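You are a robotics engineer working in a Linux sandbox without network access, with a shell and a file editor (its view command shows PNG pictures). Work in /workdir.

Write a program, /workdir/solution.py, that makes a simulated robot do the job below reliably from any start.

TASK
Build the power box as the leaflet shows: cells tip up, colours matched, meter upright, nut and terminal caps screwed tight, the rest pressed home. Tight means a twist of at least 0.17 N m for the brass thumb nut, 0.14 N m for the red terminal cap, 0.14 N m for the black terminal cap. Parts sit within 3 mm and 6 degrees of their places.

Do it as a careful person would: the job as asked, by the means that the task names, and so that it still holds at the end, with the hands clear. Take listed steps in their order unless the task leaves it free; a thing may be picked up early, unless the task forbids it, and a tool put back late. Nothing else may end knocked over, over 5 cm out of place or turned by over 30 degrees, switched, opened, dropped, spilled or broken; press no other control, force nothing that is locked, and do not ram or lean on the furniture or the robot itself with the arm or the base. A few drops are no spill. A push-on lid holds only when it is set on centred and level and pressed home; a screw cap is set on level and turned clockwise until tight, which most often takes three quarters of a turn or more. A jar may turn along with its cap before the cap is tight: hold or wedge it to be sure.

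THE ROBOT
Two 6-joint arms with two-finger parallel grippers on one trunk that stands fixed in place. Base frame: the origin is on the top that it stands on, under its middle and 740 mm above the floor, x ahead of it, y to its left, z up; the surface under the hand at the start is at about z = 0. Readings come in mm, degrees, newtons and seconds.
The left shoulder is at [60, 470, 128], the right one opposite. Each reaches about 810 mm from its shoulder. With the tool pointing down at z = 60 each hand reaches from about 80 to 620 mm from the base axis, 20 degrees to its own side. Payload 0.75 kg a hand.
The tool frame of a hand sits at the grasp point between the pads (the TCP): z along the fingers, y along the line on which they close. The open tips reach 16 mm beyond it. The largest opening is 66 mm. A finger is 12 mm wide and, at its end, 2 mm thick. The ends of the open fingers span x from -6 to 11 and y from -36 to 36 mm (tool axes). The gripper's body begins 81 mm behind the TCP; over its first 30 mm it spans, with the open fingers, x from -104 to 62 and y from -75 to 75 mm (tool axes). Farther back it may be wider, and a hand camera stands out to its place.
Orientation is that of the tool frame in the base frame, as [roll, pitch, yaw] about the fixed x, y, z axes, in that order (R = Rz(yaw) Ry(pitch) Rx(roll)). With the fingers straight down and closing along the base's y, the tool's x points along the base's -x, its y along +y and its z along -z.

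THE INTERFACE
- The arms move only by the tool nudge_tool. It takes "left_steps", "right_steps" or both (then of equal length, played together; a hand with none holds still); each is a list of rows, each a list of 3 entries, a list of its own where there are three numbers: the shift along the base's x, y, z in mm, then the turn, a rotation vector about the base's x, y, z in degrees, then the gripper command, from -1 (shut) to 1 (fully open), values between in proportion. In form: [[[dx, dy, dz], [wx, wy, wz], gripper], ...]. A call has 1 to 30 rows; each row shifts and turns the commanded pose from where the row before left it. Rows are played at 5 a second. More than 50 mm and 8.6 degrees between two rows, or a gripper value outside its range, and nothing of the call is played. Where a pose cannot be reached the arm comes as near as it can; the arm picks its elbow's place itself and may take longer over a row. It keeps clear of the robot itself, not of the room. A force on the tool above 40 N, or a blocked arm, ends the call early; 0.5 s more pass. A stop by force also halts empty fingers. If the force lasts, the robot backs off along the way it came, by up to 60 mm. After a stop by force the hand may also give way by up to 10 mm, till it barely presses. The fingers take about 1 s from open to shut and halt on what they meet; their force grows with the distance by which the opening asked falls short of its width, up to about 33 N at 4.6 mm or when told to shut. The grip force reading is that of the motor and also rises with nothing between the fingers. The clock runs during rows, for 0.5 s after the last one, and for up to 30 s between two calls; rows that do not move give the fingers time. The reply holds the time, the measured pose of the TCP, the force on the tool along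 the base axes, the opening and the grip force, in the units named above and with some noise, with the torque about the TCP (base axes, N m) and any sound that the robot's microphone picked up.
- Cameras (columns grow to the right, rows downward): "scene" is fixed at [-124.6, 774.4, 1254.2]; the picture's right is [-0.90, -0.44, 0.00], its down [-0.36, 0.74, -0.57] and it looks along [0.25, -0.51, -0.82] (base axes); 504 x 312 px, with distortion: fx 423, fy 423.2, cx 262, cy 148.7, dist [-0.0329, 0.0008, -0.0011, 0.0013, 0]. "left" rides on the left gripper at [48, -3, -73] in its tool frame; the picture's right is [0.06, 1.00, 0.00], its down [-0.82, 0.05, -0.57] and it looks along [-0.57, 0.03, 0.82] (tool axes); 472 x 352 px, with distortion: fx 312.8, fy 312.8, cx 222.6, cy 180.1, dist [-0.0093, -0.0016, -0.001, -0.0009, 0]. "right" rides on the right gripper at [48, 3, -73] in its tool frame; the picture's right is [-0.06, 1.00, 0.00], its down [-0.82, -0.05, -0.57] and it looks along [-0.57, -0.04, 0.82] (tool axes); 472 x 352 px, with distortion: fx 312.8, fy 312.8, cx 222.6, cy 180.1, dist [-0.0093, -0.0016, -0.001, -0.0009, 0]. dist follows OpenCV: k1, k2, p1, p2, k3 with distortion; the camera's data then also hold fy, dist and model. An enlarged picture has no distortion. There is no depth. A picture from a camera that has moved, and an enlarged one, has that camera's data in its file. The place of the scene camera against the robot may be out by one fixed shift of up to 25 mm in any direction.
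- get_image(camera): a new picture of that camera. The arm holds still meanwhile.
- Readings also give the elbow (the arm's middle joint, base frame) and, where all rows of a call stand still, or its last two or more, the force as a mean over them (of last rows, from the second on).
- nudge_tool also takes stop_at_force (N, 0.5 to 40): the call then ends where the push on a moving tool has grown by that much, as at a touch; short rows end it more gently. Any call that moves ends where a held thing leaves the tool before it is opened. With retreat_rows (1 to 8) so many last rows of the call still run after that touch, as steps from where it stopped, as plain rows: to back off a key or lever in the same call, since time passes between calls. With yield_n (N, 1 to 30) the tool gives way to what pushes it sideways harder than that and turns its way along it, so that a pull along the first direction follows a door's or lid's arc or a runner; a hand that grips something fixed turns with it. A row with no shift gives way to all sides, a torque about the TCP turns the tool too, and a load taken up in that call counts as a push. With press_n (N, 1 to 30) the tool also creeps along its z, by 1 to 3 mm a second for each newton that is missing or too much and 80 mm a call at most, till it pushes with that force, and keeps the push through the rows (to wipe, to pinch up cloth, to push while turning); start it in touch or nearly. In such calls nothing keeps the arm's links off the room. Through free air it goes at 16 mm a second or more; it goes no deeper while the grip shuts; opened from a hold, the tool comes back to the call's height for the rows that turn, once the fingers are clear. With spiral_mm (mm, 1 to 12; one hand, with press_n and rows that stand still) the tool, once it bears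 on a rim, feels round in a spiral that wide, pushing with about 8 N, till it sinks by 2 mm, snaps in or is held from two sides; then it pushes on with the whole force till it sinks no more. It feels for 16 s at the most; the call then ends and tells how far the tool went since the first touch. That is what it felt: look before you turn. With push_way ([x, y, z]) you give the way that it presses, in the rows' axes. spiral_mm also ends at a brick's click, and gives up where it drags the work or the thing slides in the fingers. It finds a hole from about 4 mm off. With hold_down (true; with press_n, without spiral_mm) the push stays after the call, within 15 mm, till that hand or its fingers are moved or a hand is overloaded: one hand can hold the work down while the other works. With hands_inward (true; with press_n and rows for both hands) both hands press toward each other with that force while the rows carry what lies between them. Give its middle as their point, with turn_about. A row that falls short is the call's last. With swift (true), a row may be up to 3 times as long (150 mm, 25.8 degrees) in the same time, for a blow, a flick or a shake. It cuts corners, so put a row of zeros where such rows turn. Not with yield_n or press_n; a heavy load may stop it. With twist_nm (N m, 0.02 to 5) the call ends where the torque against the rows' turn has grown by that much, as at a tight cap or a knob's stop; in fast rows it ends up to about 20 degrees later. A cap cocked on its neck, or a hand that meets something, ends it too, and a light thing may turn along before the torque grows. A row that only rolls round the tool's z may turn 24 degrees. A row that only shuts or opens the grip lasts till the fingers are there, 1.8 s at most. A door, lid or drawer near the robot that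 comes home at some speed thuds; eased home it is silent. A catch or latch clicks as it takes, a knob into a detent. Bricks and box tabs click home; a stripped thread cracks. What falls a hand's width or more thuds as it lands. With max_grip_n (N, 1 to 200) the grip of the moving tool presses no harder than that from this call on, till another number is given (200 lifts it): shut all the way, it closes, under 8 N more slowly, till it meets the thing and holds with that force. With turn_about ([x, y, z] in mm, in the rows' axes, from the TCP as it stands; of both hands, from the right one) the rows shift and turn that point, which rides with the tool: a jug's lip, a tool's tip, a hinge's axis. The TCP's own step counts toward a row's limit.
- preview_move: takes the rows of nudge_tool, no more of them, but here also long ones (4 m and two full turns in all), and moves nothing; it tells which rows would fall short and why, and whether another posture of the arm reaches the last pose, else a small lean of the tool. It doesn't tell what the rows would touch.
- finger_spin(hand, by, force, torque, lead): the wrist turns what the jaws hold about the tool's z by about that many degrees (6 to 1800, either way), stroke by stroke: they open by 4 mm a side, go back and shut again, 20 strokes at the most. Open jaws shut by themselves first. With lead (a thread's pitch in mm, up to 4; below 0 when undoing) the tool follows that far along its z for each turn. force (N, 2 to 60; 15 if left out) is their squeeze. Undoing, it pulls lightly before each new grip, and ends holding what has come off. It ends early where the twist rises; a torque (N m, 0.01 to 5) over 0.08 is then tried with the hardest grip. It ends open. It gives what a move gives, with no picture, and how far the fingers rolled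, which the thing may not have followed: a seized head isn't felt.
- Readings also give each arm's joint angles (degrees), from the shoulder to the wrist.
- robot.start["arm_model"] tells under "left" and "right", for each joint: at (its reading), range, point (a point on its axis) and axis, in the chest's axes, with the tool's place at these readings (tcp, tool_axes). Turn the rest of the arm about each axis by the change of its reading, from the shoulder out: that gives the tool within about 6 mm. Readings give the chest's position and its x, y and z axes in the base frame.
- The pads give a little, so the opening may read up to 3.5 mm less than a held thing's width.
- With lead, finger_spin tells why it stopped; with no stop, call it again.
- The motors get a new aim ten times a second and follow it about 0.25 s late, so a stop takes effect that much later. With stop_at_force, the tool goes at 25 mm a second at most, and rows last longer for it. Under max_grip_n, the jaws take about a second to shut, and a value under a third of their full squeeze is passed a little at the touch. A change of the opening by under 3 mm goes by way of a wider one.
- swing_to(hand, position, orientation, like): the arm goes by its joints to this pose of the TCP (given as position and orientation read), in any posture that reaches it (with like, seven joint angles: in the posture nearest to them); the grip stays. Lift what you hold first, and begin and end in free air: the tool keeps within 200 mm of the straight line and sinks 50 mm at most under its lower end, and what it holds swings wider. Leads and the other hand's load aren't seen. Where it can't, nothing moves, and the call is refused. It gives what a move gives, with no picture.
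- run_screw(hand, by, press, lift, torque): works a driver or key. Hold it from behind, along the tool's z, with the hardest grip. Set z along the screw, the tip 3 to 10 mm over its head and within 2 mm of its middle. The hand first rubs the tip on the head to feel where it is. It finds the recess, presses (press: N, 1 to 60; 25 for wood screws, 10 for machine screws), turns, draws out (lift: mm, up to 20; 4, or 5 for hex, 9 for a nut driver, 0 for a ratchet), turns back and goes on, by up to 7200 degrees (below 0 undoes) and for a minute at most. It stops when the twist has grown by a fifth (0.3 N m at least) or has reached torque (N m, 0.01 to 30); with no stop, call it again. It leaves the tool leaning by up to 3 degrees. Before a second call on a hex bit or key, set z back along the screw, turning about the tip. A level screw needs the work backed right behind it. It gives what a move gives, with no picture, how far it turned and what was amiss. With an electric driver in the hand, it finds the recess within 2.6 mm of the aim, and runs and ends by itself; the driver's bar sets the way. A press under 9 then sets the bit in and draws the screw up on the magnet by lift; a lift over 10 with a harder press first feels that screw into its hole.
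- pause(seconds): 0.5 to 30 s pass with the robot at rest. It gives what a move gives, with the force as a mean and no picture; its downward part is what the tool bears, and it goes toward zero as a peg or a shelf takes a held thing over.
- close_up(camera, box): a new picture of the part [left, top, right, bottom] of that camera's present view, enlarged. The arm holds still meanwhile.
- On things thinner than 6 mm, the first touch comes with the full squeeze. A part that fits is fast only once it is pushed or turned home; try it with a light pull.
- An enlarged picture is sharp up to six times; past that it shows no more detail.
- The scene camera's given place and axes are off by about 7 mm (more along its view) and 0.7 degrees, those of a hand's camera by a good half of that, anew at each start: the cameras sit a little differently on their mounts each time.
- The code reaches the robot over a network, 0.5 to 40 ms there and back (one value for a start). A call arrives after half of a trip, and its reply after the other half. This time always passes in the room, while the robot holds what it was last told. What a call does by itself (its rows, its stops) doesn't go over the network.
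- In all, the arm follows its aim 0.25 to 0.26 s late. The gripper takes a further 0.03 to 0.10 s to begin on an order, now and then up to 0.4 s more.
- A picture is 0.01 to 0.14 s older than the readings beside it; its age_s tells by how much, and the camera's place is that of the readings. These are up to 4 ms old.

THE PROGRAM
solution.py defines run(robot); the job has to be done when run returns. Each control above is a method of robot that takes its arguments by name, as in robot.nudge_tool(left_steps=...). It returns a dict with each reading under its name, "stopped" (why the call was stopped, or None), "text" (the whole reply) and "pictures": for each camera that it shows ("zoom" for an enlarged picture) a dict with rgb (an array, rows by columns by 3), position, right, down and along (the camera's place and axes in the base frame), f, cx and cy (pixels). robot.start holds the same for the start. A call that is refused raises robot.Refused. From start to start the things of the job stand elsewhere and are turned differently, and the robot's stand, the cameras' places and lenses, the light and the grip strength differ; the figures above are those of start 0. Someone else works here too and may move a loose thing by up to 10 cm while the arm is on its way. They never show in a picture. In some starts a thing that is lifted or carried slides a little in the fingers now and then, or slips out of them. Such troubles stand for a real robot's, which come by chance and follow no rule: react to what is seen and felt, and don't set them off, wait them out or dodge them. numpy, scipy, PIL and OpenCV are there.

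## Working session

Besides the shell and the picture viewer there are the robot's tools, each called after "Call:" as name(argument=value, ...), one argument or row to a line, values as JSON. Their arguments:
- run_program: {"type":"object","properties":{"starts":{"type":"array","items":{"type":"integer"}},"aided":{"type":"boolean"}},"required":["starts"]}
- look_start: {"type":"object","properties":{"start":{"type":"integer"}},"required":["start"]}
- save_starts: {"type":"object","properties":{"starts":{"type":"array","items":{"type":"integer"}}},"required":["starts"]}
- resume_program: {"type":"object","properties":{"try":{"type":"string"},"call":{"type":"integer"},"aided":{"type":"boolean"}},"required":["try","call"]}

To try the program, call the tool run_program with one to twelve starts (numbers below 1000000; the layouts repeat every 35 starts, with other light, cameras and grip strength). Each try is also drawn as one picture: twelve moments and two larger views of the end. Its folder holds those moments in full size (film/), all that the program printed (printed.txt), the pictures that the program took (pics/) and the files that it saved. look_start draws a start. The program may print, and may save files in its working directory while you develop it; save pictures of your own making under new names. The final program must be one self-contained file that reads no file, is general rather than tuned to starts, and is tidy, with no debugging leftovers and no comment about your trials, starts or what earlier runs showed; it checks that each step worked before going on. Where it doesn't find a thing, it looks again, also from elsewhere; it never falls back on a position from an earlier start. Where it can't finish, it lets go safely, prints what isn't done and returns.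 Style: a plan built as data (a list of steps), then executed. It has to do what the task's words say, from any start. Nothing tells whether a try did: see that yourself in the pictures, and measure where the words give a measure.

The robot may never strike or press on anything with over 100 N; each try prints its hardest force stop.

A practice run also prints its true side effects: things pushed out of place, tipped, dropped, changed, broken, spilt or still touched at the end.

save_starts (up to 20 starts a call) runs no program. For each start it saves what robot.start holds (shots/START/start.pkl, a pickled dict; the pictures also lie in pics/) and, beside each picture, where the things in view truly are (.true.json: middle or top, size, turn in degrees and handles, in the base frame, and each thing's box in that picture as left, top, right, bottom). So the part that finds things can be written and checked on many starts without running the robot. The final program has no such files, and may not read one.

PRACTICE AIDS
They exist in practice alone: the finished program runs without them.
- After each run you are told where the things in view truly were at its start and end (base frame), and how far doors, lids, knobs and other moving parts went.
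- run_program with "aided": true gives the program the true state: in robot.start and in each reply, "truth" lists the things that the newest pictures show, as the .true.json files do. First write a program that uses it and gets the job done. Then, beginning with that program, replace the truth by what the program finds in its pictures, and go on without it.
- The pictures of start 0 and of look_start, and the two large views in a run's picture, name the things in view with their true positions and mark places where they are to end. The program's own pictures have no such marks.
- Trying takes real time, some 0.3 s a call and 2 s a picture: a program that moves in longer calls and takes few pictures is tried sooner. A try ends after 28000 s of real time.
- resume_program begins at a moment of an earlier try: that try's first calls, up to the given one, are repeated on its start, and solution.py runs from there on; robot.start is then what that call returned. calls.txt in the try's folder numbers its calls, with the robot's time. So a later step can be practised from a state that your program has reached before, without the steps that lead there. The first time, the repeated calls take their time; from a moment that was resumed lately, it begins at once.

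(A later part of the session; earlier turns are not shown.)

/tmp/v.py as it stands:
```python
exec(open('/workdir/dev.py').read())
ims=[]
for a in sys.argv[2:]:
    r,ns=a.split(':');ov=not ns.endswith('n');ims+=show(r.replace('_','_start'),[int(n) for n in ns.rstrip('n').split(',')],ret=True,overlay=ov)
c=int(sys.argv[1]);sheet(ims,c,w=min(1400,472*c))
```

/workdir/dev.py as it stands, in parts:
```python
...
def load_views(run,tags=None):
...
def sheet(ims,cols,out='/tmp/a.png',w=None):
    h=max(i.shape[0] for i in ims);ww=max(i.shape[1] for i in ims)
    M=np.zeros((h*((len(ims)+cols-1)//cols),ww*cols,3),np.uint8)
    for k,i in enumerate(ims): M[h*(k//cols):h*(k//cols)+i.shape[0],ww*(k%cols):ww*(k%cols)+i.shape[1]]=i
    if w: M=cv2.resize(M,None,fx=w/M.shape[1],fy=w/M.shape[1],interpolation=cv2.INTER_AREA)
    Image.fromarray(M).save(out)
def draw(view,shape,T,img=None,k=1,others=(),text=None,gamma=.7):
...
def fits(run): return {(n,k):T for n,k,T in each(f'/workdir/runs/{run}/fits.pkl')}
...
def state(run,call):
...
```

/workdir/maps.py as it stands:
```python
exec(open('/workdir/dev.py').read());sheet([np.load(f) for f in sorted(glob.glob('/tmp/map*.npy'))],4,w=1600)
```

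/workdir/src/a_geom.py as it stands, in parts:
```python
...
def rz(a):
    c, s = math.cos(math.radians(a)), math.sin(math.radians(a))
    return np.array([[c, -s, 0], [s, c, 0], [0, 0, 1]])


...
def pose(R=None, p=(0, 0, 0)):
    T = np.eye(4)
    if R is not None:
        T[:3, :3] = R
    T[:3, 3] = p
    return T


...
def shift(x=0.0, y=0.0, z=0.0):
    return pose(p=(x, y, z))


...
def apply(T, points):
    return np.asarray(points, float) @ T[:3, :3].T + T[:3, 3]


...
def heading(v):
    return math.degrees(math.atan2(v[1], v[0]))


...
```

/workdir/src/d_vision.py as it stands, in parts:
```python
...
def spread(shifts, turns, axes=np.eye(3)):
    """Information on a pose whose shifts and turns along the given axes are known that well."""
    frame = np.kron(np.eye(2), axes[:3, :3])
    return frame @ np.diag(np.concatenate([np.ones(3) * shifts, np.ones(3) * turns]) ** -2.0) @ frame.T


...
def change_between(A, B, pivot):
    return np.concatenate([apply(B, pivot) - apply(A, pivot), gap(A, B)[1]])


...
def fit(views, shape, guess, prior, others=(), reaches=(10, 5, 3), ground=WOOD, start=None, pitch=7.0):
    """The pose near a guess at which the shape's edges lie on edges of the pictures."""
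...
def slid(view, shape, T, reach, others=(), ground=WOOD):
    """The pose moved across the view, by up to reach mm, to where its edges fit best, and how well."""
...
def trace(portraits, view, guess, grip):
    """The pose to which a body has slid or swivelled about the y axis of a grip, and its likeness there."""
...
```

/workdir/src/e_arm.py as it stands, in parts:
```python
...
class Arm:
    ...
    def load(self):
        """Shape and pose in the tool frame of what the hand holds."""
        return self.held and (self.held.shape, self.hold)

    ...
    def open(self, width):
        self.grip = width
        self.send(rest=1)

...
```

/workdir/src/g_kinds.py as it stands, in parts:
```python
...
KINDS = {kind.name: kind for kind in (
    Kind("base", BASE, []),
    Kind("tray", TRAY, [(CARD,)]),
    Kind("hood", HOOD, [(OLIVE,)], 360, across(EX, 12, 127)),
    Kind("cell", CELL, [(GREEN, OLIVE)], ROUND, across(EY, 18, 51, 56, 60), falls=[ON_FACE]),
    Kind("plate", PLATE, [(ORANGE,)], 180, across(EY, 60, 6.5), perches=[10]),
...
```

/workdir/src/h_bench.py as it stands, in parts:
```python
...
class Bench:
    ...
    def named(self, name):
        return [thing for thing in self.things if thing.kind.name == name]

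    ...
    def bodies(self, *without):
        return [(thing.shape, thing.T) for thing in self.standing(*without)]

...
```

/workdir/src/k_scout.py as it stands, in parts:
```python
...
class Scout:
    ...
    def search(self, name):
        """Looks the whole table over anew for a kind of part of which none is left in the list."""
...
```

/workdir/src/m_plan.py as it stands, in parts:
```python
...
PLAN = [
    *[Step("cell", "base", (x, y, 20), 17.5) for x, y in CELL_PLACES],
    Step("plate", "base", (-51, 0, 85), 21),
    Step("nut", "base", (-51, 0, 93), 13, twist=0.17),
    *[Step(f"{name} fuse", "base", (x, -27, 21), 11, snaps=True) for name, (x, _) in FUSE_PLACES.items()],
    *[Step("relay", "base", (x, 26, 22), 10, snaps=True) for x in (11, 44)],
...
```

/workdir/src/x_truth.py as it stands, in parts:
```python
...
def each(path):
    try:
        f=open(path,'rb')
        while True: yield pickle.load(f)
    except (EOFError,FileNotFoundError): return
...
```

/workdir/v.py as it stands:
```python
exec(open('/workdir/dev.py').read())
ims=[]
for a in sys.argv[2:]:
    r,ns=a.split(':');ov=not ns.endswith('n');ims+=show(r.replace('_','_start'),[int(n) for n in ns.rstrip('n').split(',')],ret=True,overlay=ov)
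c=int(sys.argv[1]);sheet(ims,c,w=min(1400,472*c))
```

```bash
cd /workdir && cat > tr.py <<'EOF'
import pickle,sys,numpy as np
np.set_printoptions(suppress=True,precision=1,linewidth=220)
r,a,b=sys.argv[1].replace('_','_start'),int(sys.argv[2]),int(sys.argv[3])
f=open(f'runs/{r}/trace.pkl','rb')
try:
    while True:
        d=pickle.load(f)
        if a<=d['call']<=b:
            h=d['hand'];R=d['reply'];rows=d['args'].get(h+'_steps',[]);s=np.sum([x[0] for x in rows],0);w=np.sum([x[1] for x in rows],0)
            print(d['call'],len(rows),s,w,'pos',np.array(R[h+'_position']),'q',d['q'],'aim-q',d['aim']-d['q'],'w',R[h+'_opening'],(R['stopped'] or '')[:20],[l[7:40] for l in R['text'].split('\n') if l.startswith('heard')] or '')
except EOFError: pass
EOF
./py tr.py 026_10 1081 1111; grep -n 'heard' runs/026_start10/log.txt | sed -E 's/^[0-9]+: *([0-9]+).*heard: (.{6}).*/\1 \2/' | tr '\n' ' '; ./py v.py 4 026_10:373,375,376,377,378,379,380,383
```

```text
1081 3 [  1.1   0.7 -28.3] [-0.9  0.6 -0.5] pos [303.8 -31.9 155.3] q [  59.9   27.7   64.5    2.4   85.1 -160. ] aim-q [ 0.   0.3  1.1  0.  -0.8 -0. ] w 31.7  
1082 1 [ 0.  -0.3 -1.1] [ 0.2 -0.2 -0. ] pos [303.8 -31.9 150.6] q [  59.9   27.7   65.3    2.4   84.3 -160. ] aim-q [ 0.  -0.   0.7 -0.  -0.4  0. ] w 31.7  
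1083 1 [0 0 0] [0 0 0] pos [304.1 -32.2 150.2] q [  59.9   27.7   65.4    2.4   84.2 -160. ] aim-q [ 0.  -0.   0.5 -0.  -0.2  0.1] w 23.6  
1084 1 [ 0.5  0.1 -2.7] [-0.4  0.2  0. ] pos [304.  -32.3 150.1] q [  59.9   27.7   65.5    2.4   84.2 -160. ] aim-q [-0.   0.5  0.2  0.   0.  -0. ] w 23.6  
1085 15 [0 0 0] [  -1.3   24.3 -322.1] pos [302.2 -32.1 150.1] q [ 60.1  27.7  65.4   2.3  84.5 162.6] aim-q [-0.2  0.4  0.3  0.1 -0.3  0.4] w 23.6  ['pop']
1086 1 [0 0 0] [0 0 0] pos [302.6 -31.4 150. ] q [ 60.1  27.8  65.4   2.4  84.3 162.9] aim-q [-0.2  0.4  0.3  0.1 -0.1  0.1] w 31.5  
1087 15 [0 0 0] [  1.3 -24.5 325. ] pos [303.3 -33.  146.8] q [  60.    27.8   65.9    2.3   84.  -162.4] aim-q [-0.1  0.3 -0.2  0.1  0.2 -0.5] w 31.5  
1089 1 [2.3 3.2 6.1] [ 0.8 -0.6 -0.4] pos [305.  -30.5 154.5] q [  60.    27.7   64.5    2.3   84.6 -162.4] aim-q [-0.1  0.4 -0.1  0.1 -0.3  0. ] w 31.5  
1090 1 [  0.7  -0.6 -14.6] [-1.8  0.6 -0.3] pos [306.6 -29.4 143.7] q [  60.    29.    64.5    1.9   84.2 -162.2] aim-q [-0.1  0.2 -0.  -0.   0.4  0.2] w 31.5  
1091 1 [-1.9 -2.  17.2] [ 1.4 -0.7  0.2] pos [305.2 -32.  143.3] q [  60.    28.9   64.8    1.9   84.8 -162.2] aim-q [ 0.  -1.4 -0.2 -0.   0.  -0. ] w 31.5  
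1092 1 [1.1 1.6 2.5] [ 0.8 -0.4 -0. ] pos [306.4 -30.4 147.5] q [  60.    28.5   64.6    1.9   84.4 -162.1] aim-q [ 0.  -1.2  0.2 -0.  -0.1 -0.1] w 31.5  
1093 1 [-0.6  1.2 -4.8] [-0.7  0.9 -0.1] pos [305.3 -30.6 150.2] q [  60.    28.4   64.2    2.2   85.  -162.1] aim-q [ 0.   0.1 -0.4  0.1  0.2  0. ] w 31.5  
1094 1 [0 0 0] [0 0 0] pos [305.4 -30.5 150.3] q [  60.    28.4   64.2    2.2   85.  -162.1] aim-q [ 0.   0.1 -0.3  0.1  0.1  0. ] w 23.2  
1095 1 [-0.1 -1.3 -6. ] [-0.7  0.2 -0. ] pos [305.6 -30.2 150.2] q [  60.    28.5   64.2    2.1   84.9 -162.2] aim-q [-0.   0.4  0.2  0.   0.1  0.1] w 23.2  
1096 15 [0 0 0] [  -0.8   23.1 -324.3] pos [305.1 -28.  151.2] q [60.3 28.2 64.4  1.8 84.2 62.4] aim-q [0.  1.2 0.4 0.  0.  0. ] w 23.2 stopped in row 12 (r 
1097 1 [0 0 0] [ 0.   0.5 -8. ] pos [305.5 -27.8 151.2] q [60.3 28.2 64.3  1.7 84.1 69.4] aim-q [-0.   1.2  0.4  0.1  0.1  1. ] w 23.2  
1098 1 [0 0 0] [ 0.   0.5 -8. ] pos [305.  -27.7 151.7] q [60.5 28.2 64.2  1.4 84.3 77.6] aim-q [-0.2  1.2  0.5  0.4 -0.1  0.8] w 23.2  
1099 1 [0 0 0] [ 0.   0.5 -8. ] pos [304.9 -27.6 152.1] q [60.5 28.2 64.2  1.2 84.3 85.9] aim-q [-0.3  1.2  0.5  0.6 -0.1  0.5] w 23.2  
1100 1 [0 0 0] [ 0.   0.5 -8. ] pos [304.8 -27.5 152.6] q [60.6 28.2 64.   1.1 84.4 93.9] aim-q [-0.3  1.2  0.7  0.7 -0.2  0.5] w 23.2  
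1101 3 [0 0 0] [  0.1   4.4 -68.5] pos [307.  -29.3 154.7] q [ 60.6  29.   62.4   0.3  86.4 162.8] aim-q [-0.3  0.4  2.4  1.5 -2.2  0.2] w 23.2  
1102 1 [0 0 0] [0 0 0] pos [306.7 -29.9 154.1] q [ 60.6  29.2  62.1   0.3  86.9 163.2] aim-q [-0.3  0.2  2.6  1.5 -2.7 -0.2] w 32.2  
1103 15 [0 0 0] [ -0.3 -21.1 325.5] pos [323.2 -35.7 154.5] q [  58.7   30.    60.8    0.2   87.4 -162.4] aim-q [ 1.6 -0.5  4.   1.7 -3.2 -0.8] w 31.7  
1105 1 [-4.9 -0.6 15.8] [ 1.9  0.  -0.6] pos [319.2 -36.9 157.5] q [  58.8   29.2   61.5    0.9   87.4 -162.6] aim-q [ 1.6 -1.9  3.8  1.8 -3.4  0.1] w 31.7  
1106 1 [ -4.1   0.9 -10.8] [0.4 0.8 0.1] pos [318.1 -37.5 157.2] q [  58.6   27.9   63.7    1.3   85.3 -162.4] aim-q [ 1.3 -0.6  1.5  1.4 -1.1 -0.2] w 31.3  
1107 1 [ -3.4   2.3 -10.7] [-0.4  0.7  0.2] pos [318.5 -37.3 155.9] q [  58.6   27.6   64.5    1.5   84.4 -162.3] aim-q [ 1.4  0.3  1.3  1.1 -0.7 -0.1] w 31.1  
1108 1 [ -3.3   2.6 -10.9] [-1.6  1.2  0.4] pos [318.2 -37.2 155.5] q [  58.5   27.9   64.1    1.8   84.8 -162.2] aim-q [ 1.5  1.5  0.3  0.8  0.2 -0.1] w 30.8  
1109 1 [-4.6  0.6  2.6] [ 1.  -0.3  0.6] pos [318.2 -37.1 155.6] q [  58.4   27.7   64.4    1.9   84.4 -162.2] aim-q [ 1.5  0.2  1.4  0.7 -0.8 -0.5] w 30.8  
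1110 1 [0 0 0] [0 0 0] pos [304.2 -29.9 151.6] q [  59.9   27.9   64.9    2.6   84.2 -162.5] aim-q [-0.4 -0.   0.6 -0.1 -0.4 -0.1] w 0.0  
1111 1 [0 0 0] [0 0 0] pos [315.5 -39.1 151.9] q [  58.4   27.5   65.4    2.4   84.3 -162.8] aim-q [ 1.1  0.4  0.   0.2 -0.4  0.2] w 30.2  
1106: 704  698.6       > nudge_ {'right_steps': 2} [225.97 -49.33  58.78] F [ 2.2  5.7 12.3] M [-0.27, -0.12, 0.03] w 27.7 31.9  heard: snap 1157: 734  725.6       > nudge_ {'right_steps': 2} [210.33 -48.41  52.73] F [-0.5 -1.  14.7] M [0.1, 0.03, 0.0] w 27.7 32.0  heard: snap 1202: 761  752.4       > nudge_ {'left_steps': 2} [188.82 -48.47  54.59] F [  4.  -15.8   9.3] M [0.21, 0.16, 0.01] w 27.7 31.9  heard: snap 1254: 791  780.6       > nudge_ {'right_steps': 2} [ 226.18 -101.31   55.19] F [ 4.   6.7 12. ] M [-0.39, 0.27, -0.03] w 23.8 32.3  heard: snap 1306: 821  809.5       > nudge_ {'right_steps': 2} [ 185.72 -101.81   58.14] F [-1.  -6.2 11. ] M [0.25, -0.16, 0.16] w 23.8 32.1  heard: snap 1400: 878  887.4       > nudge_ {'left_steps': 2} [156.81 -57.58  71.78] F [ 0.7 -4.4 13.8] M [-0.06, -0.12, 0.09] w 15.1 32.2  heard: snap 1456: 910  918.9       > nudge_ {'right_steps': 2} [235.27 -74.02 149.16] F [ 4.6 11.4 11.3] M [-0.61, 0.08, 0.05] w 11.5 31.9  heard: snap 1508: 943  952.3       > nudge_ {'right_steps': 2} [202.83 -74.43 139.05] F [ 4.  10.6 12.1] M [-0.41, 0.02, 0.01] w 21.1 31.9  heard: snap 1564: 977  981.2       > nudge_ {'right_steps': 2} [162.85 -44.83 138.33] F [ 1.8 13.6  9.9] M [-0.34, 0.08, -0.01] w 34.4 31.8  heard: snap 1634:1019 1018.7       > nudge_ {'right_steps': 2} [ 162.23 -105.28  135.75] F [ 1.1  0.1 20.5] M [-0.17, -0.11, 0.02] w 34.2 31.9  heard: snap 1636:1020 1019.5       > nudge_ {'right_steps': 1} [ 162.34 -105.38  135.87] F [ 1.   1.7 -1.2] M [-0.08, 0.02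, 0.03] w 34.2 32.2  heard: pop 1653:1033 1033.4       > nudge_ {'right_steps': 2} [238.31 -72.18 164.15] F [-3.5 -7.   4.1] M [0.11, -0.13, 0.0] w 0.0 24.1  heard: snap 1735:1085 1097.1       > nudge_ {'right_steps': 15, 'twist_nm': 0.06} [306.99 -45.22 146.88] F [-4.  -8.5 -0.4] M [-0.07, 0.22, 0.04] w 23.6 31.9  heard: pop 
```

View /tmp/a.png

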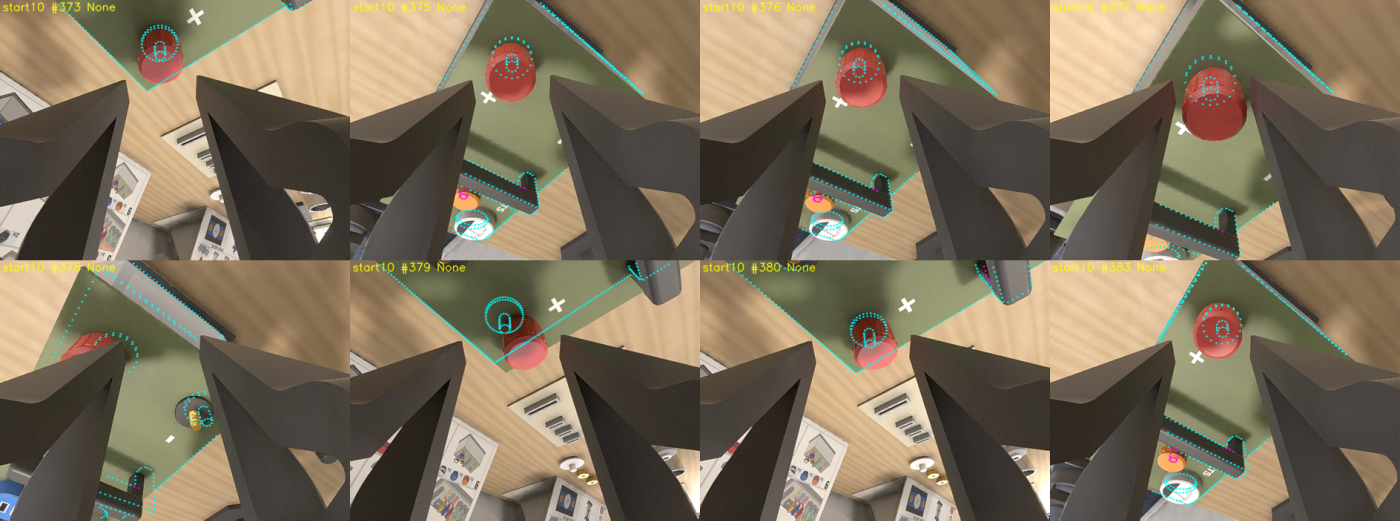

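```bash
cd /workdir && cat src/f_calib.py src/c_jaws.py && sed -n '/^def spread/,/^def grain/p' src/d_vision.py
```

```text
# ---------------------------------------------------------------- calibration of the arms from their own pictures

ERROR_SIZES = np.array([1.2, 0.8, 1.0, 4.0, 2.0, 4.0, 0.7, 0.6, 0.8, 0.15, 0.15, 0.15, 4.0, 4.0, 4.0, 0.5, 0.5, 0.5])


def whitener(information, floor):
    """The matrix that turns a miss of a pose into standard deviations, with at least the floor's uncertainty."""
    covariance = np.linalg.inv(information + 1e-6 * np.eye(6)) + np.linalg.inv(floor)
    return np.linalg.cholesky(np.linalg.inv(covariance)).T


def calibrate_mount(arm, views):
    """Finds where the camera sits from where it sees the fingers."""
    views = [view.placed(arm.given_mount, masked=False) for view in views]
    starts = [np.eye(4)] + [slid(view, Jaws, np.eye(4), 11)[0] for view in views[:3]]
    best = max((fit(views, Jaws, np.eye(4), spread(5, 0.5), reaches=(16, 10, 5, 3), start=T) for T in starts),
               key=lambda found: found.score)
    arm.errors[12:] = change_between(np.eye(4), inv(best.T), Jaws.middle)
    arm.mount_seen = arm.errors[12:].copy(), whitener(best.information, spread(0.1, 0.15))
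    LOG("mount", arm.hand, best.score, arm.errors[12:])  #DBG
    return best.score > 0.35


def calibrate_joints(arms, sightings, base):
    """Adjusts the arms' errors till all sightings agree on one base that stands level; returns its pose."""
    def misses(x):
        errors = dict(zip(arms, x[:36].reshape(2, 18)))
        T = pose(rz(x[38]), (x[36], x[37], 0))
        rows = [errors[arm] / ERROR_SIZES for arm in arms] + [(x[36:] - first[36:]) / 100]
        rows += [arm.mount_seen[1] @ (errors[arm][12:] - arm.mount_seen[0]) for arm in arms]
        for arm, q, seen, white in sightings:
            camera = arm.tool_at(q, errors[arm]) @ arm.mount(errors[arm])
            miss = white @ change_between(seen, inv(camera) @ T, BASE.middle)
            rows.append(miss / (1 + miss @ miss / 25) ** 0.25)
        return np.concatenate(rows)

    first = np.concatenate([*(arm.errors for arm in arms), base[:2, 3], [heading(base[:, 0])]])
    result = least_squares(misses, first, max_nfev=12, xtol=1e-4)
    for arm, errors in zip(arms, result.x[:36].reshape(2, 18)):
        arm.errors = errors
    DBG["calib"] = norm(result.fun[51:].reshape(-1, 6))  #DBG
    return pose(rz(result.x[38]), (*result.x[36:38], 0))


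def sight_base(view, base, rough):
    """The base's pose in the camera's frame with its certainty, or None."""
    arm = view.arm
    arm.adopt(view)
    starts = [slid(view, BASE, about(rz(turn), base[:3, 3]) @ base, 60 if rough else 8)
              for turn in ((-10, -5, 0, 5, 10) if rough else (0,))]
    start = max(starts, key=lambda found: found[1])[0]
    found = fit([view], BASE, start, spread(20, 4), reaches=(14, 10, 7, 5, 3) if rough else (7, 4, 3))
    LOG("sight", arm.hand, view.number, found.score, found.count)  #DBG
    if found.score < 0.42 or found.count < 150:
        return None
    frame = np.kron(np.eye(2), view.camera[:3, :3])
    return arm, view.q, inv(view.camera) @ found.T, whitener(frame.T @ found.information @ frame, spread(0.5, 0.1))


# ---------------------------------------------------------------- the gripper, in its tool frame

WIDEST, TIP = 66.0, 16.0
PAD = np.array([2.5, 0, 11])    # where the fingers press
SIGHT = unit(PAD - [48, 0, -73])  # the way from the camera to there


class Jaws:
    """The two fingers at some opening, as their own camera sees them."""

    middle, radius = np.zeros(3), 50.0

    def __init__(self, opening):
        pad = opening / 2 - 0.1
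        self.front, self.back, self.outer = np.array([[8.5, pad, TIP], [-1.5, pad, TIP], [8.5, pad + 1.6, TIP]])
        self.outer_way, self.back_way = np.array([0.189, 0.472, -1]), np.array([-0.363, 0.101, -1])

    def rims(self):
        """Points on the fingers' outline, its direction there and the step of tone across it."""
        points, ways = [], []
        for a, b, count in ((self.outer + 30 * self.outer_way, self.outer, 30), (self.outer, self.front, 2),
                            (self.front, self.back, 14), (self.back, self.back + 45 * self.back_way, 30)):
            line, way = np.linspace(a, b, count + 2)[1:-1], np.tile(unit(b - a), (count, 1))
            points += [line, line * [1, -1, 1]]
            ways += [way, way * [-1, 1, -1]]
        points = np.concatenate(points)
        return points, np.concatenate(ways), np.tile([1.0, 0.2, 0.3], (len(points), 1))

    def hulls(self):
        """The corners of each finger."""
        corners = np.array([(x, y, TIP - depth) for depth in (0, 62)
                            for x, y in itertools.product(*zip((self.outer + depth * self.outer_way)[:2],
                                                               (self.back + depth * self.back_way)[:2]))])
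        return corners, corners * [1, -1, 1]


def gripper_distance(points, opening):
    """Roughly how far points of the tool frame are from the gripper; below 0 inside."""
    def most(*values):
        return functools.reduce(np.maximum, values)

    x, y, back = points[..., 0], np.abs(points[..., 1]), TIP - points[..., 2]
    out = y - opening / 2
    finger = most(-back, back - 90, x - 9 - 0.19 * back, np.minimum(-6 - x, -2 - 0.37 * back - x) * 0.95,
                  np.abs(x) - 25, -out, (out - 2.2 - 0.48 * back) * 0.9, out - 29)
    rail = most(84 - back, back - 130, np.abs(x) - 22, y - 78)
    bracket = most(95 - back, back - 165, -106 - x, x, y - 30)
    camera = most(86 - back, back - 125, -x, x - 64, y - 25)
    wrist = most(97 - back, back - 255, np.abs(x) - 42, y - 48)
    return -most(-finger, -rail, -bracket, -camera, -wrist)


BODY_CORNERS = np.array([(x, y * side, z) for side in (-1, 1) for x, y, z in (
    (-106, 30, -79), (-106, 30, -149), (64, 25, -70), (64, 25, -109), (22, 78, -68), (-22, 78, -68),
    (42, 48, -239), (-42, 48, -239))], float)
TIP_CORNERS = np.array([(-2.5, 0, TIP), (8.5, 0, TIP)])


def spread(shifts, turns, axes=np.eye(3)):
    """Information on a pose whose shifts and turns along the given axes are known that well."""
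    frame = np.kron(np.eye(2), axes[:3, :3])
    return frame @ np.diag(np.concatenate([np.ones(3) * shifts, np.ones(3) * turns]) ** -2.0) @ frame.T


def moved(T, pivot, change):
    """The pose after a shift and a turn (six numbers) about a point of its body."""
    return shift(*change[:3]) @ about(rot(change[3:]), apply(T, pivot)) @ T


def change_between(A, B, pivot):
    return np.concatenate([apply(B, pivot) - apply(A, pivot), gap(A, B)[1]])


def edge_slopes(view, points, normals, pivot):
    """Pixels that each edge point moves along its normal for each mm and degree that its body moves."""
    R = view.camera[:3, :3]
    local = (points - view.camera[:3, 3]) @ R
    depth = local[:, 2:]
    push = np.column_stack([normals, -np.sum(normals * local[:, :2], 1) / depth[:, 0]]) * (view.f / depth) @ R.T
    return np.column_stack([push, np.radians(np.cross(points - pivot, push))])


def fit(views, shape, guess, prior, others=(), reaches=(10, 5, 3), ground=WOOD, start=None, pitch=7.0):
    """The pose near a guess at which the shape's edges lie on edges of the pictures."""
    T, score, count, seen = (guess if start is None else start), 0.0, 0, np.zeros((6, 6))
    for reach in reaches:
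        outlines = [o for o in (outline_of(v, shape, T, others, ground, pitch) for v in views) if len(o.points) > 5]
        if not outlines:
            return Fit(T, 0.0, 0, np.zeros((6, 6)))
        sought = [o.seek(T, reach) for o in outlines]
        weights = np.concatenate([o.weight for o in outlines])
        worth = np.concatenate([s[3] for s in sought])
        count = len(weights)
        for width in np.maximum(reach * np.array([0.6, 0.45, 0.3, 0.2]), 0.8):
            misses = np.concatenate([place - np.sum((o.view.project(apply(T, o.points)) - at) * normal, 1)[:, None]
                                     for o, (at, normal, place, _) in zip(outlines, sought)])
            J = np.concatenate([edge_slopes(o.view, apply(T, o.points), s[1], apply(T, shape.middle))
                                for o, s in zip(outlines, sought)])
            share = worth * np.exp(-0.5 * np.minimum((misses / width) ** 2, 60))
            share *= (weights / (share.sum(1) + 0.25))[:, None] / (width ** 2 * max(1.0, count / 150))
            seen = J.T @ (J * share.sum(1)[:, None])
            pull = J.T @ np.sum(share * misses, 1) + prior @ change_between(T, guess, shape.middle)
            T = moved(T, shape.middle, np.linalg.solve(seen + prior, pull))
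        score = weights @ np.max(worth * np.exp(-0.5 * np.minimum((misses / 1.3) ** 2, 60)), 1) / weights.sum()
    return Fit(T, score, count, seen)


def slid(view, shape, T, reach, others=(), ground=WOOD):
    """The pose moved across the view, by up to reach mm, to where its edges fit best, and how well."""
    middle = apply(T, shape.middle)
    scale = view.scale(middle)
    outline = outline_of(view, shape, T, others, ground, max(8.0, shape.radius * scale / 10))
    if len(outline.points) < 8:
        return T, 0.0
    pixels, score = outline.slide(T, max(3.0, reach * scale))
    return shift(*(view.camera[:3, :2] @ pixels / scale)) @ T, score


def grain(view, blur):
```

```bash
cd /workdir && cat dev.py && cat > scr.py <<'EOF'
import re,sys,glob,numpy as np
num=lambda s:[float(x) for x in re.findall(r'-?\d+\.?\d*',s)]
for f in sorted(glob.glob(f'runs/{sys.argv[1]}*/log.txt')):
    L=open(f).read().split('\n');part=None;on=False
    for i,l in enumerate(L):
        if '=====' in l: part=l.split('=====')[1].split(None,1)[1];on=False
        if part not in('nut','red cap','black cap'): continue
        if ' sight view' in l:
            n=num(l.split('view')[1])
            if on: tot+=n[3:6];sc.append(n[1])
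            last=n
        if ' entered ' in l: on=True;tot=np.zeros(3);sc=[];out=[];first=last;e=num(l[l.index('['):])[:3];turn=0
        if on and re.search(r' stroke \d',l):
            n=num(l.split('stroke')[1]);turn+=n[1];out.append('%4.1f,%4.1f,%4.1f'%tuple(tot));fin=last
        if on and 'INSPECT' in l and out:
            print(f.split('start')[1].split('/')[0],part[:5],'e',e,'turn %.1f'%(turn/360),'z,tilt',first[11:14],'->',fin[11:14],'score %.2f %.2f'%(first[1],np.median(sc[1:-1])),' | '.join(out[:2]+out[-1:]));on=False
EOF
./py scr.py 026
```

```text
import pickle,time,json,glob,os,sys
from PIL import Image
from plot import panel,grid
for f in ['head','x_debug']+sorted(os.path.basename(p)[:-3] for p in glob.glob('/workdir/src/[a-m]_*.py')):
    exec(compile(open(f'/workdir/src/{f}.py').read(),f'src/{f}.py','exec'))
DBG['quiet']=True
def load_views(run,tags=None):
    out=[];f=open(f'/workdir/runs/{run}/views.pkl','rb');n=-1
    while True:
        try: d=pickle.load(f)
        except EOFError: return out
        n+=1
        if tags and not (d['tag'] in tags if not callable(tags) else tags(d,n)): continue
        d['rgb']=cv2.imdecode(d['png'],1);v=View(d);v.number=n
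        for k in('q','opening','hand','errors','given','call','tag'): setattr(v,k,d[k])
        v.arm=arm_of(v);v.arm.adopt(v);out.append(v)
def arm_of(v):
    a=Arm.__new__(Arm);a.hand=v.hand;a.errors=v.errors.copy();a.given_mount=v.given;a.q=v.q;a.opening=v.opening;a.side=1 if v.hand=='left' else -1;a.held=a.hold=None;a.grip=66;return a
def truth(n):
    seen={}
    for c in ['scene','left','right']:
        for t in json.load(open(f'/workdir/shots/{n if os.path.exists(f"/workdir/shots/{n}") else n%35}/pics/000_{c}.true.json'))['things']: seen[(t['name'],tuple(t['centre']))]=t
    return list(seen.values())
def sheet(ims,cols,out='/tmp/a.png',w=None):
    h=max(i.shape[0] for i in ims);ww=max(i.shape[1] for i in ims)
    M=np.zeros((h*((len(ims)+cols-1)//cols),ww*cols,3),np.uint8)
    for k,i in enumerate(ims): M[h*(k//cols):h*(k//cols)+i.shape[0],ww*(k%cols):ww*(k%cols)+i.shape[1]]=i
    if w: M=cv2.resize(M,None,fx=w/M.shape[1],fy=w/M.shape[1],interpolation=cv2.INTER_AREA)
    Image.fromarray(M).save(out)
def draw(view,shape,T,img=None,k=1,others=(),text=None,gamma=.7):
    if img is None: img=cv2.resize((255*(view.rgb/255.)**gamma).astype(np.uint8),None,fx=k,fy=k)
    if text: cv2.putText(img,text,(3,14),0,.5,(255,255,0),1,cv2.LINE_AA)
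    if shape is None: return img
    o=outline_of(view,shape,T,others,pitch=5)
    if len(o.points)==0: return img
    for p,s in zip((o.pixels(T)[0]+.5)*k-.5,o.signed):
        cv2.circle(img,(int(p[0]*16),int(p[1]*16)),10,(0,255,255) if s else (255,0,255),-1,cv2.LINE_AA,4)
    return img
S11=[0,1,2,3,4,7,10,14,20,27,29,30]
def bundle(build,par,free,obs,iters=8,reach=(8,6,4,4,3,3,3,3),sig=3.,priors=None):
    """obs: list of [views,T]"""
    par=dict(par);p0=dict(par);T0=[o[1].copy() for o in obs]
    for it in range(iters):
        rc=reach[min(it,len(reach)-1)]
        sh=build(**par);n=len(free);N=n+6*len(obs)
        shs=[build(**{**par,k:par[k]+1e-4}) for k in free]
        H=np.zeros((N,N));g=np.zeros(N);sc=[]
        for i,ob in enumerate(obs):
            vs,T=ob
            for v in vs:
                o=outline_of(v,sh,T,pitch=5)
                if len(o.points)<5: continue
                eye=apply(inv(T),v.camera[:3,3]);sp=1.5 ** round(math.log(max(5/v.scale(apply(T,sh.middle)),0.7),1.5))
                allp=sh.edges(eye,sp)[1]
                from scipy.spatial import cKDTree
                idx=cKDTree(allp).query(o.points)[1]
                at,nrm,place,worth=o.seek(T,rc);w=max(.8,rc*.35)
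                share=worth*np.exp(-.5*(place/w)**2);share*=(o.weight/(share.sum(1)+.25))[:,None]/w**2
                J=np.zeros((len(at),N))
                J[:,n+6*i:n+6*i+6]=edge_slopes(v,apply(T,o.points),nrm,apply(T,sh.middle))
                for j,s2 in enumerate(shs):
                    e=s2.edges(eye,sp)[1]
                    if len(e)==len(allp): J[:,j]=np.sum((v.project(apply(T,e[idx]))-at)*nrm,1)/1e-4
                J[np.abs(J)>500]=0
                H+=J.T@(J*share.sum(1)[:,None]);g+=J.T@np.sum(share*place,1)
                sc.append(o.weight@np.max(worth*np.exp(-.5*(place/1.3)**2),1)/o.weight.sum())
            P=spread(30,10) if priors is None else priors
            s_=slice(n+6*i,n+6*i+6);H[s_,s_]+=P;g[s_]+=P@change_between(T,T0[i],sh.middle)
        for j,k in enumerate(free): H[j,j]+=1/sig**2;g[j]+=(p0[k]-par[k])/sig**2
        d=np.linalg.solve(H,g)
        for j,k in enumerate(free): par[k]+=d[j]
        for i,ob in enumerate(obs): ob[1]=moved(ob[1],sh.middle,d[n+6*i:n+6*i+6])
    sd=np.sqrt(np.diag(np.linalg.inv(H)))
    print('score %.2f'%np.mean(sc),' '.join(f'{k}={par[k]:.1f}' for j,k in enumerate(free)))
    return par
def defaults(f):
    import inspect
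    return {k:v.default for k,v in inspect.signature(f).parameters.items()}
def fits(run): return {(n,k):T for n,k,T in each(f'/workdir/runs/{run}/fits.pkl')}
def show(run,numbers,cols=3,k=1,w=None,ret=False,overlay=True):
    F=fits(run) if os.path.exists(f'/workdir/runs/{run}/fits.pkl') else {};ims=[]
    for v in load_views(run,lambda d,n:n in numbers):
        im=draw(v,None,None,k=k,text=f'{run[4:]} #{v.number} {v.tag}')
        for (n,name),T in F.items():
            if n==v.number and overlay: draw(v,KINDS[name].shape,T,im,k=k)
        ims.append(im)
    if ret: return ims
    sheet(ims,cols,w=w)
def flat(v,T,z,half=20,k=10,gridstep=5):
    g=np.arange(-half*k,half*k)/k;X,Y=np.meshgrid(g,-g)
    im=sample((255*(v.rgb/255.)**.7).astype(np.uint8),v.project(apply(T,np.dstack([X,Y,X*0+z]))))
    for a in range(0,2*half*k,gridstep*k):
        for b in range(0,2*half*k,gridstep*k): cv2.circle(im,(a,b),2 if a==b==half*k else 1,(255,0,255),-1)
    return im
exec(open('/workdir/src/x_truth.py').read())
S14=[0,1,3,4,5,6,8,9,10,11]
def scene_data(run):
    """calibrated full views of the untouched table, and the true things"""
    s=int(run.split('start')[1])
    if run.startswith('011'):
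        V=[v for v in load_views(run,['survey','finger']) if v.f<400];E=dict(zip(HANDS,pickle.load(open('cal11.pkl','rb'))[s][0]))
    else:
        A=load_views(run);E={v.hand:v.errors for v in A if np.abs(v.errors).max()>0};V=[v for v in A[:28] if v.f<400 and v.hand in E]
    for v in V: v.arm.errors=E[v.hand].copy();v.arm.adopt(v)
    for h in HANDS:
        W=[v for v in V if v.hand==h];g=W and white_balance(W)
        for v in W: v.arm.gains=g
    T=[t for t in map(thing_from_truth,truth(s)) if t];b=T[0]
    d=[v.on_level(v.project(apply(S,b.shape.middle)),b.middle[2])-b.middle for v in V for S,sc in [slid(v,b.shape,b.T,14)] if sc>.35]
    f=fit(V,b.shape,shift(*np.median(d,0))@b.T,spread((5,5,.1),(.1,.1,.1)),reaches=(4,3));d=f.T[:3,3]-b.T[:3,3]
    for t in T: t.T=shift(*d)@t.T
    return V,T
RUNS=[f'011_start{s}' for s in S11]
def tiles(s):
    V=load_views(f'011_start{s}',['tile']);E=dict(zip(HANDS,pickle.load(open('cal11.pkl','rb'))[s][0]))
    for v in V: v.arm.errors=E[v.hand].copy();v.arm.adopt(v)
    return V
S19=[37,38,40,42,43,47,48,55,56,61,63,64]
def survey_data(s,run='019'):
    base,G=pickle.load(open(f'runs/{run}_start{s}/base.pkl','rb'));out=[]
    for v in load_views(f'{run}_start{s}'):
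        v.arm.gains=G[v.hand]
        if not np.abs(v.errors[:6]).max(): continue
        if v.f<320: out.append((v,[]))
        else: out[-1][1].append(v)
    T=[t for t in map(thing_from_truth,truth(s)) if t];d=base[:3,3]-T[0].T[:3,3]
    for t in T: t.T=shift(*d)@t.T
    return base,out,T
def state(run,call):
    d=[d for d in each(f'/workdir/runs/{run}/states.pkl') if d['calls']<=call][-1]
    arms=[Arm.__new__(Arm) for _ in range(2)];B=Bench(arms)
    T=B.things=[Thing(KINDS[t['kind']],t['own']) for t in d['things']];get=lambda i:None if i is None else T[i]
    for t,s in zip(T,d['things']): vars(t).update(s,kind=t.kind,carrier=get(s['carrier']))
    vars(B).update(d['bench'])
    for a,s in zip(arms,d['arms']): a.wall=250 if s['hand']=='left' else -470-B.low[1];vars(a).update(s,held=get(s['held']))
    return B
0 nut e [0.6, 0.1, 7.1] turn 6.1 z,tilt [-0.3, -0.1, 0.0] -> [0.7, -0.1, -0.0] score 0.61 0.69  0.0, 0.1, 0.9 | -0.2, 0.0, 0.8 | -1.1, 1.5, 1.0
0 red c e [0.5, -0.3, 4.4] turn 4.1 z,tilt [11.9, -0.0, -0.1] -> [13.5, -0.5, -0.3] score 0.65 0.73  0.2,-0.2, 0.2 |  0.9, 0.1, 1.5 |  0.6, 0.4, 1.6
0 black e [-1.2, -1.0, 5.3] turn 4.0 z,tilt [13.0, -0.0, -0.6] -> [12.9, -0.2, -0.1] score 0.61 0.76  0.3, 0.7,-0.1 |  0.4, 1.2,-0.2 | -0.4, 1.4, 0.5
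1 nut e [0.3, 0.2, 5.2] turn 6.1 z,tilt [-0.1, 0.1, 0.1] -> [-0.7, -0.3, -0.0] score 0.78 0.66 -0.2,-0.6, 0.1 | -0.1,-0.5, 0.0 |  0.2,-0.6,-0.6
1 red c e [0.9, -0.8, 4.4] turn 4.0 z,tilt [11.7, -0.3, -0.0] -> [11.4, -0.2, -0.0] score 0.70 0.69 -0.3,-0.8,-0.4 | -0.7,-0.1,-0.6 | -1.5,-0.1,-0.4
1 black e [-1.5, 0.1, 4.9] turn 4.1 z,tilt [10.5, -0.0, -0.0] -> [12.3, -1.0, -0.0] score 0.67 0.71 -0.6, 0.4,-0.1 | -0.6, 0.4, 1.5 |  0.5, 0.8, 0.4
10 nut e [0.0, -0.6, 5.5] turn 6.1 z,tilt [-0.6, -0.3, 0.1] -> [-0.3, -0.2, -0.4] score 0.66 0.79  0.1, 0.4,-0.0 |  0.2, 0.1,-0.1 |  0.1,-0.0,-0.1
10 red c e [0.1, 0.5, 4.7] turn 1.8 z,tilt [11.2, -0.9, -0.1] -> [16.0, 0.2, -1.8] score 0.78 0.39  2.1, 2.2, 1.2 |  4.3, 3.2, 2.2 |  4.3, 3.2, 2.2
10 black e [0.6, 0.9, 6.4] turn 4.0 z,tilt [15.6, 4.3, -0.1] -> [14.8, 4.4, -0.3] score 0.65 0.57 -0.9,-0.4, 0.3 | -0.2,-1.5,-0.2 | -0.5,-2.0,-0.9
11 nut e [0.4, 0.7, 6.1] turn 6.3 z,tilt [0.1, -0.1, -0.0] -> [1.1, -0.6, -0.2] score 0.80 0.65 -1.4,-1.4, 0.7 | -1.1,-1.5, 0.5 | -0.8,-1.9, 0.9
11 red c e [-0.7, 0.1, 3.4] turn 4.0 z,tilt [12.5, -0.3, -0.3] -> [12.4, -0.5, -0.2] score 0.73 0.74  0.4,-0.0, 0.2 |  0.0,-0.0, 1.1 | -1.3, 0.7, 0.2
2 nut e [-0.3, 0.5, 5.6] turn 6.1 z,tilt [-0.0, 0.0, 0.0] -> [0.1, 0.1, 0.1] score 0.75 0.66 -0.1, 1.1, 0.1 | -0.1, 1.1, 0.2 | -3.3, 5.2, 0.2
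3 nut e [0.5, -0.2, 5.3] turn 6.3 z,tilt [0.0, -0.1, -0.0] -> [-0.2, 0.1, 0.2] score 0.77 0.62  1.4, 0.5, 0.2 |  1.4, 1.0, 0.2 |  1.3, 0.8,-0.0
4 nut e [-0.3, 0.7, 5.2] turn 6.5 z,tilt [-0.6, -0.0, 0.3] -> [-0.2, -0.4, -0.0] score 0.76 0.70  0.7,-0.5, 0.3 |  0.7, 0.1, 0.0 |  0.1, 0.6, 0.2
4 red c e [0.5, 0.3, 2.8] turn 4.0 z,tilt [11.7, -0.2, -0.2] -> [11.9, -0.6, -0.5] score 0.54 0.72  0.6, 0.9,-0.2 |  0.4, 2.0,-0.2 | -0.2, 2.2,-0.0
4 black e [-1.1, -0.6, 4.9] turn 4.0 z,tilt [11.7, -0.9, -0.3] -> [11.2, -0.3, -0.0] score 0.43 0.73 -0.5, 0.9, 1.3 |  0.9, 1.6,-0.1 | -0.2, 0.7, 0.1
5 nut e [-0.3, 0.1, 5.9] turn 6.2 z,tilt [-0.7, 0.3, -0.1] -> [-0.4, 0.0, -0.4] score 0.67 0.65  0.8, 0.7,-0.4 |  0.7, 0.5,-0.3 |  0.9, 0.8,-0.1
5 red c e [0.4, -0.9, 4.2] turn 4.0 z,tilt [11.2, -0.4, -0.0] -> [10.8, 0.3, -0.4] score 0.58 0.56  0.0, 0.1,-1.3 | -0.9,-0.0,-1.3 | -0.9, 1.0,-1.1
5 black e [0.2, -0.1, 4.1] turn 4.1 z,tilt [11.3, 0.4, -0.8] -> [11.0, 0.6, 0.1] score 0.52 0.70  0.5,-0.1, 0.4 |  0.6,-0.3, 0.8 |  0.2,-0.1, 0.9
6 nut e [-0.3, 0.3, 7.5] turn 6.1 z,tilt [-0.3, -0.0, -0.1] -> [-0.6, -0.1, 0.1] score 0.82 0.71 -0.3, 0.0,-0.1 |  0.1,-0.0,-0.2 |  0.2,-0.3,-0.1
6 red c e [0.8, 0.0, 4.5] turn 4.0 z,tilt [12.2, -0.2, 0.1] -> [11.3, -0.2, -0.0] score 0.62 0.73 -0.5,-0.1,-1.1 | -1.1,-0.4,-1.2 | -2.0,-0.8,-1.0
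6 black e [-1.2, -1.2, 5.6] turn 4.0 z,tilt [11.3, -0.8, 0.1] -> [10.4, -0.7, 0.4] score 0.34 0.81 -0.6, 1.6, 0.4 | -0.9, 1.4,-0.1 | -1.6, 2.0,-0.5
7 nut e [-0.5, 0.5, 5.2] turn 6.3 z,tilt [-0.6, -0.2, 0.3] -> [-0.7, -0.5, 0.0] score 0.71 0.67  1.5,-0.7,-0.5 |  1.8,-0.7,-0.3 |  1.0,-1.3,-0.3
7 red c e [1.3, -0.6, 6.6] turn 4.9 z,tilt [11.6, -0.4, -0.4] -> [12.9, 0.5, -0.1] score 0.89 0.62  1.0,-1.4, 0.2 | -0.9,-1.8,-0.0 | -0.9,-1.8, 1.2
7 black e [0.3, 0.0, 1.6] turn 4.0 z,tilt [11.8, 0.1, 0.4] -> [12.3, -0.3, -0.2] score 0.53 0.69 -0.8,-1.5,-1.2 | -1.5,-2.3,-1.0 | -0.1,-2.4,-0.5
8 nut e [-0.0, 0.5, 5.6] turn 6.1 z,tilt [-0.0, 0.0, -0.0] -> [0.3, -0.4, -0.2] score 0.73 0.68 -0.5,-0.3, 0.3 | -0.3,-0.4, 0.1 | -0.4,-0.1, 0.1
8 red c e [0.1, -0.0, 5.0] turn 4.0 z,tilt [11.4, -0.1, 0.0] -> [11.8, -0.7, -0.3] score 0.81 0.70 -1.6,-1.0, 0.1 | -1.5,-1.0, 0.1 | -1.9,-1.2, 0.2
8 black e [-0.1, -1.5, 6.6] turn 4.0 z,tilt [12.4, -0.6, -1.0] -> [13.2, -0.4, -0.2] score 0.27 0.76 -0.9, 0.2, 0.6 | -1.0, 0.2, 0.4 |  0.0,-0.6, 1.7
9 nut e [0.4, -0.0, 6.1] turn 6.3 z,tilt [0.4, -0.3, -0.0] -> [0.1, 0.1, 0.2] score 0.76 0.67 -0.1,-2.2, 0.7 | -0.3,-2.4, 0.7 | -0.5,-1.9, 0.7
9 red c e [-0.0, -0.6, 5.8] turn 4.0 z,tilt [11.5, -0.1, 0.1] -> [11.6, 0.4, 0.2] score 0.73 0.66 -0.1, 0.3,-0.3 | -0.6, 1.2, 0.1 | -1.1, 1.4, 0.0
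```

```bash
cd /workdir && cat > sg.py <<'EOF'
exec(open('/workdir/dev.py').read())
run=sys.argv[1].replace('_','_start');ns=[int(x) for x in sys.argv[2].split(',')]
F=fits(run);ims=[]
for v in load_views(run,lambda d,n:n in ns):
    B=state(run,v.call);name='hood' if (v.number,'hood') in F else 'base';c=B.named(name)[0]
    T=F[max(n for n,k in F if k==name and n<ns[0]),name];c.T=T
    st=[d for d in each(f'runs/{run}/states.pkl') if d['calls']<=v.call][-1]['step'];step=PLAN[st]
    others=B.bodies(c)+[(KINDS[step.part].shape,T@shift(*step.place)@shift(z=3))]
    R=rz(heading(T[:,0]));p=apply(T,step.place)-R@step.place;L=pose(R,[*p[:2],12*(name=='hood')])
    def rep(tag,f): print(v.number,tag,'%.2f'%f.score,f.count,change_between(L,f.T,step.place))
    P=spread((3,3,1),(.3,.3,1.5))
    f=fit([v],c.shape,T,P,others);rep('old ',f)
    f=fit([v],c.shape,L,P,others);rep('lev ',f);ims.append(draw(v,c.shape,f.T,k=1.5,others=others))
    for turn in (-2,0,2):
        s=slid(v,c.shape,L@pose(rz(turn)),6,others);f=fit([v],c.shape,L,P,others,start=s[0]);rep('slid%d %.2f'%(turn,s[1]),f)
sheet(ims,2)
EOF
./py sg.py 026_10 375,376,377
```

```text
375 old  0.34 220 [ 2.62 -1.78  1.03  0.47  0.54 -2.3 ]
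375 lev  0.33 214 [ 2.62 -1.6   0.55 -0.09  0.63 -2.2 ]
375 slid-2 0.30 0.34 215 [ 2.59 -1.65  0.54 -0.08  0.61 -2.24]
375 slid0 0.38 0.33 214 [ 2.62 -1.6   0.57 -0.08  0.63 -2.2 ]
375 slid2 0.32 0.42 165 [-0.84 -0.56 -0.86 -0.11 -0.15 -0.17]
376 old  0.54 214 [-0.33  0.12 -0.37  0.23  0.23 -0.15]
376 lev  0.55 208 [-0.33  0.16 -0.43  0.11  0.24 -0.15]
376 slid-2 0.36 0.54 214 [-0.33  0.15 -0.45  0.09  0.24 -0.17]
376 slid0 0.50 0.56 208 [-0.33  0.16 -0.43  0.1   0.24 -0.16]
376 slid2 0.37 0.58 184 [-0.28 -0.12 -0.44  0.14  0.22 -0.27]
377 old  0.47 240 [ 0.75 -1.    0.62  0.18 -0.03 -0.6 ]
377 lev  0.47 242 [ 0.74 -0.91  0.59  0.06 -0.03 -0.57]
377 slid-2 0.36 0.47 242 [ 0.75 -0.92  0.59  0.06 -0.03 -0.58]
377 slid0 0.40 0.47 242 [ 0.74 -0.91  0.59  0.06 -0.03 -0.57]
377 slid2 0.32 0.47 242 [ 0.74 -0.91  0.58  0.05 -0.03 -0.57]
```

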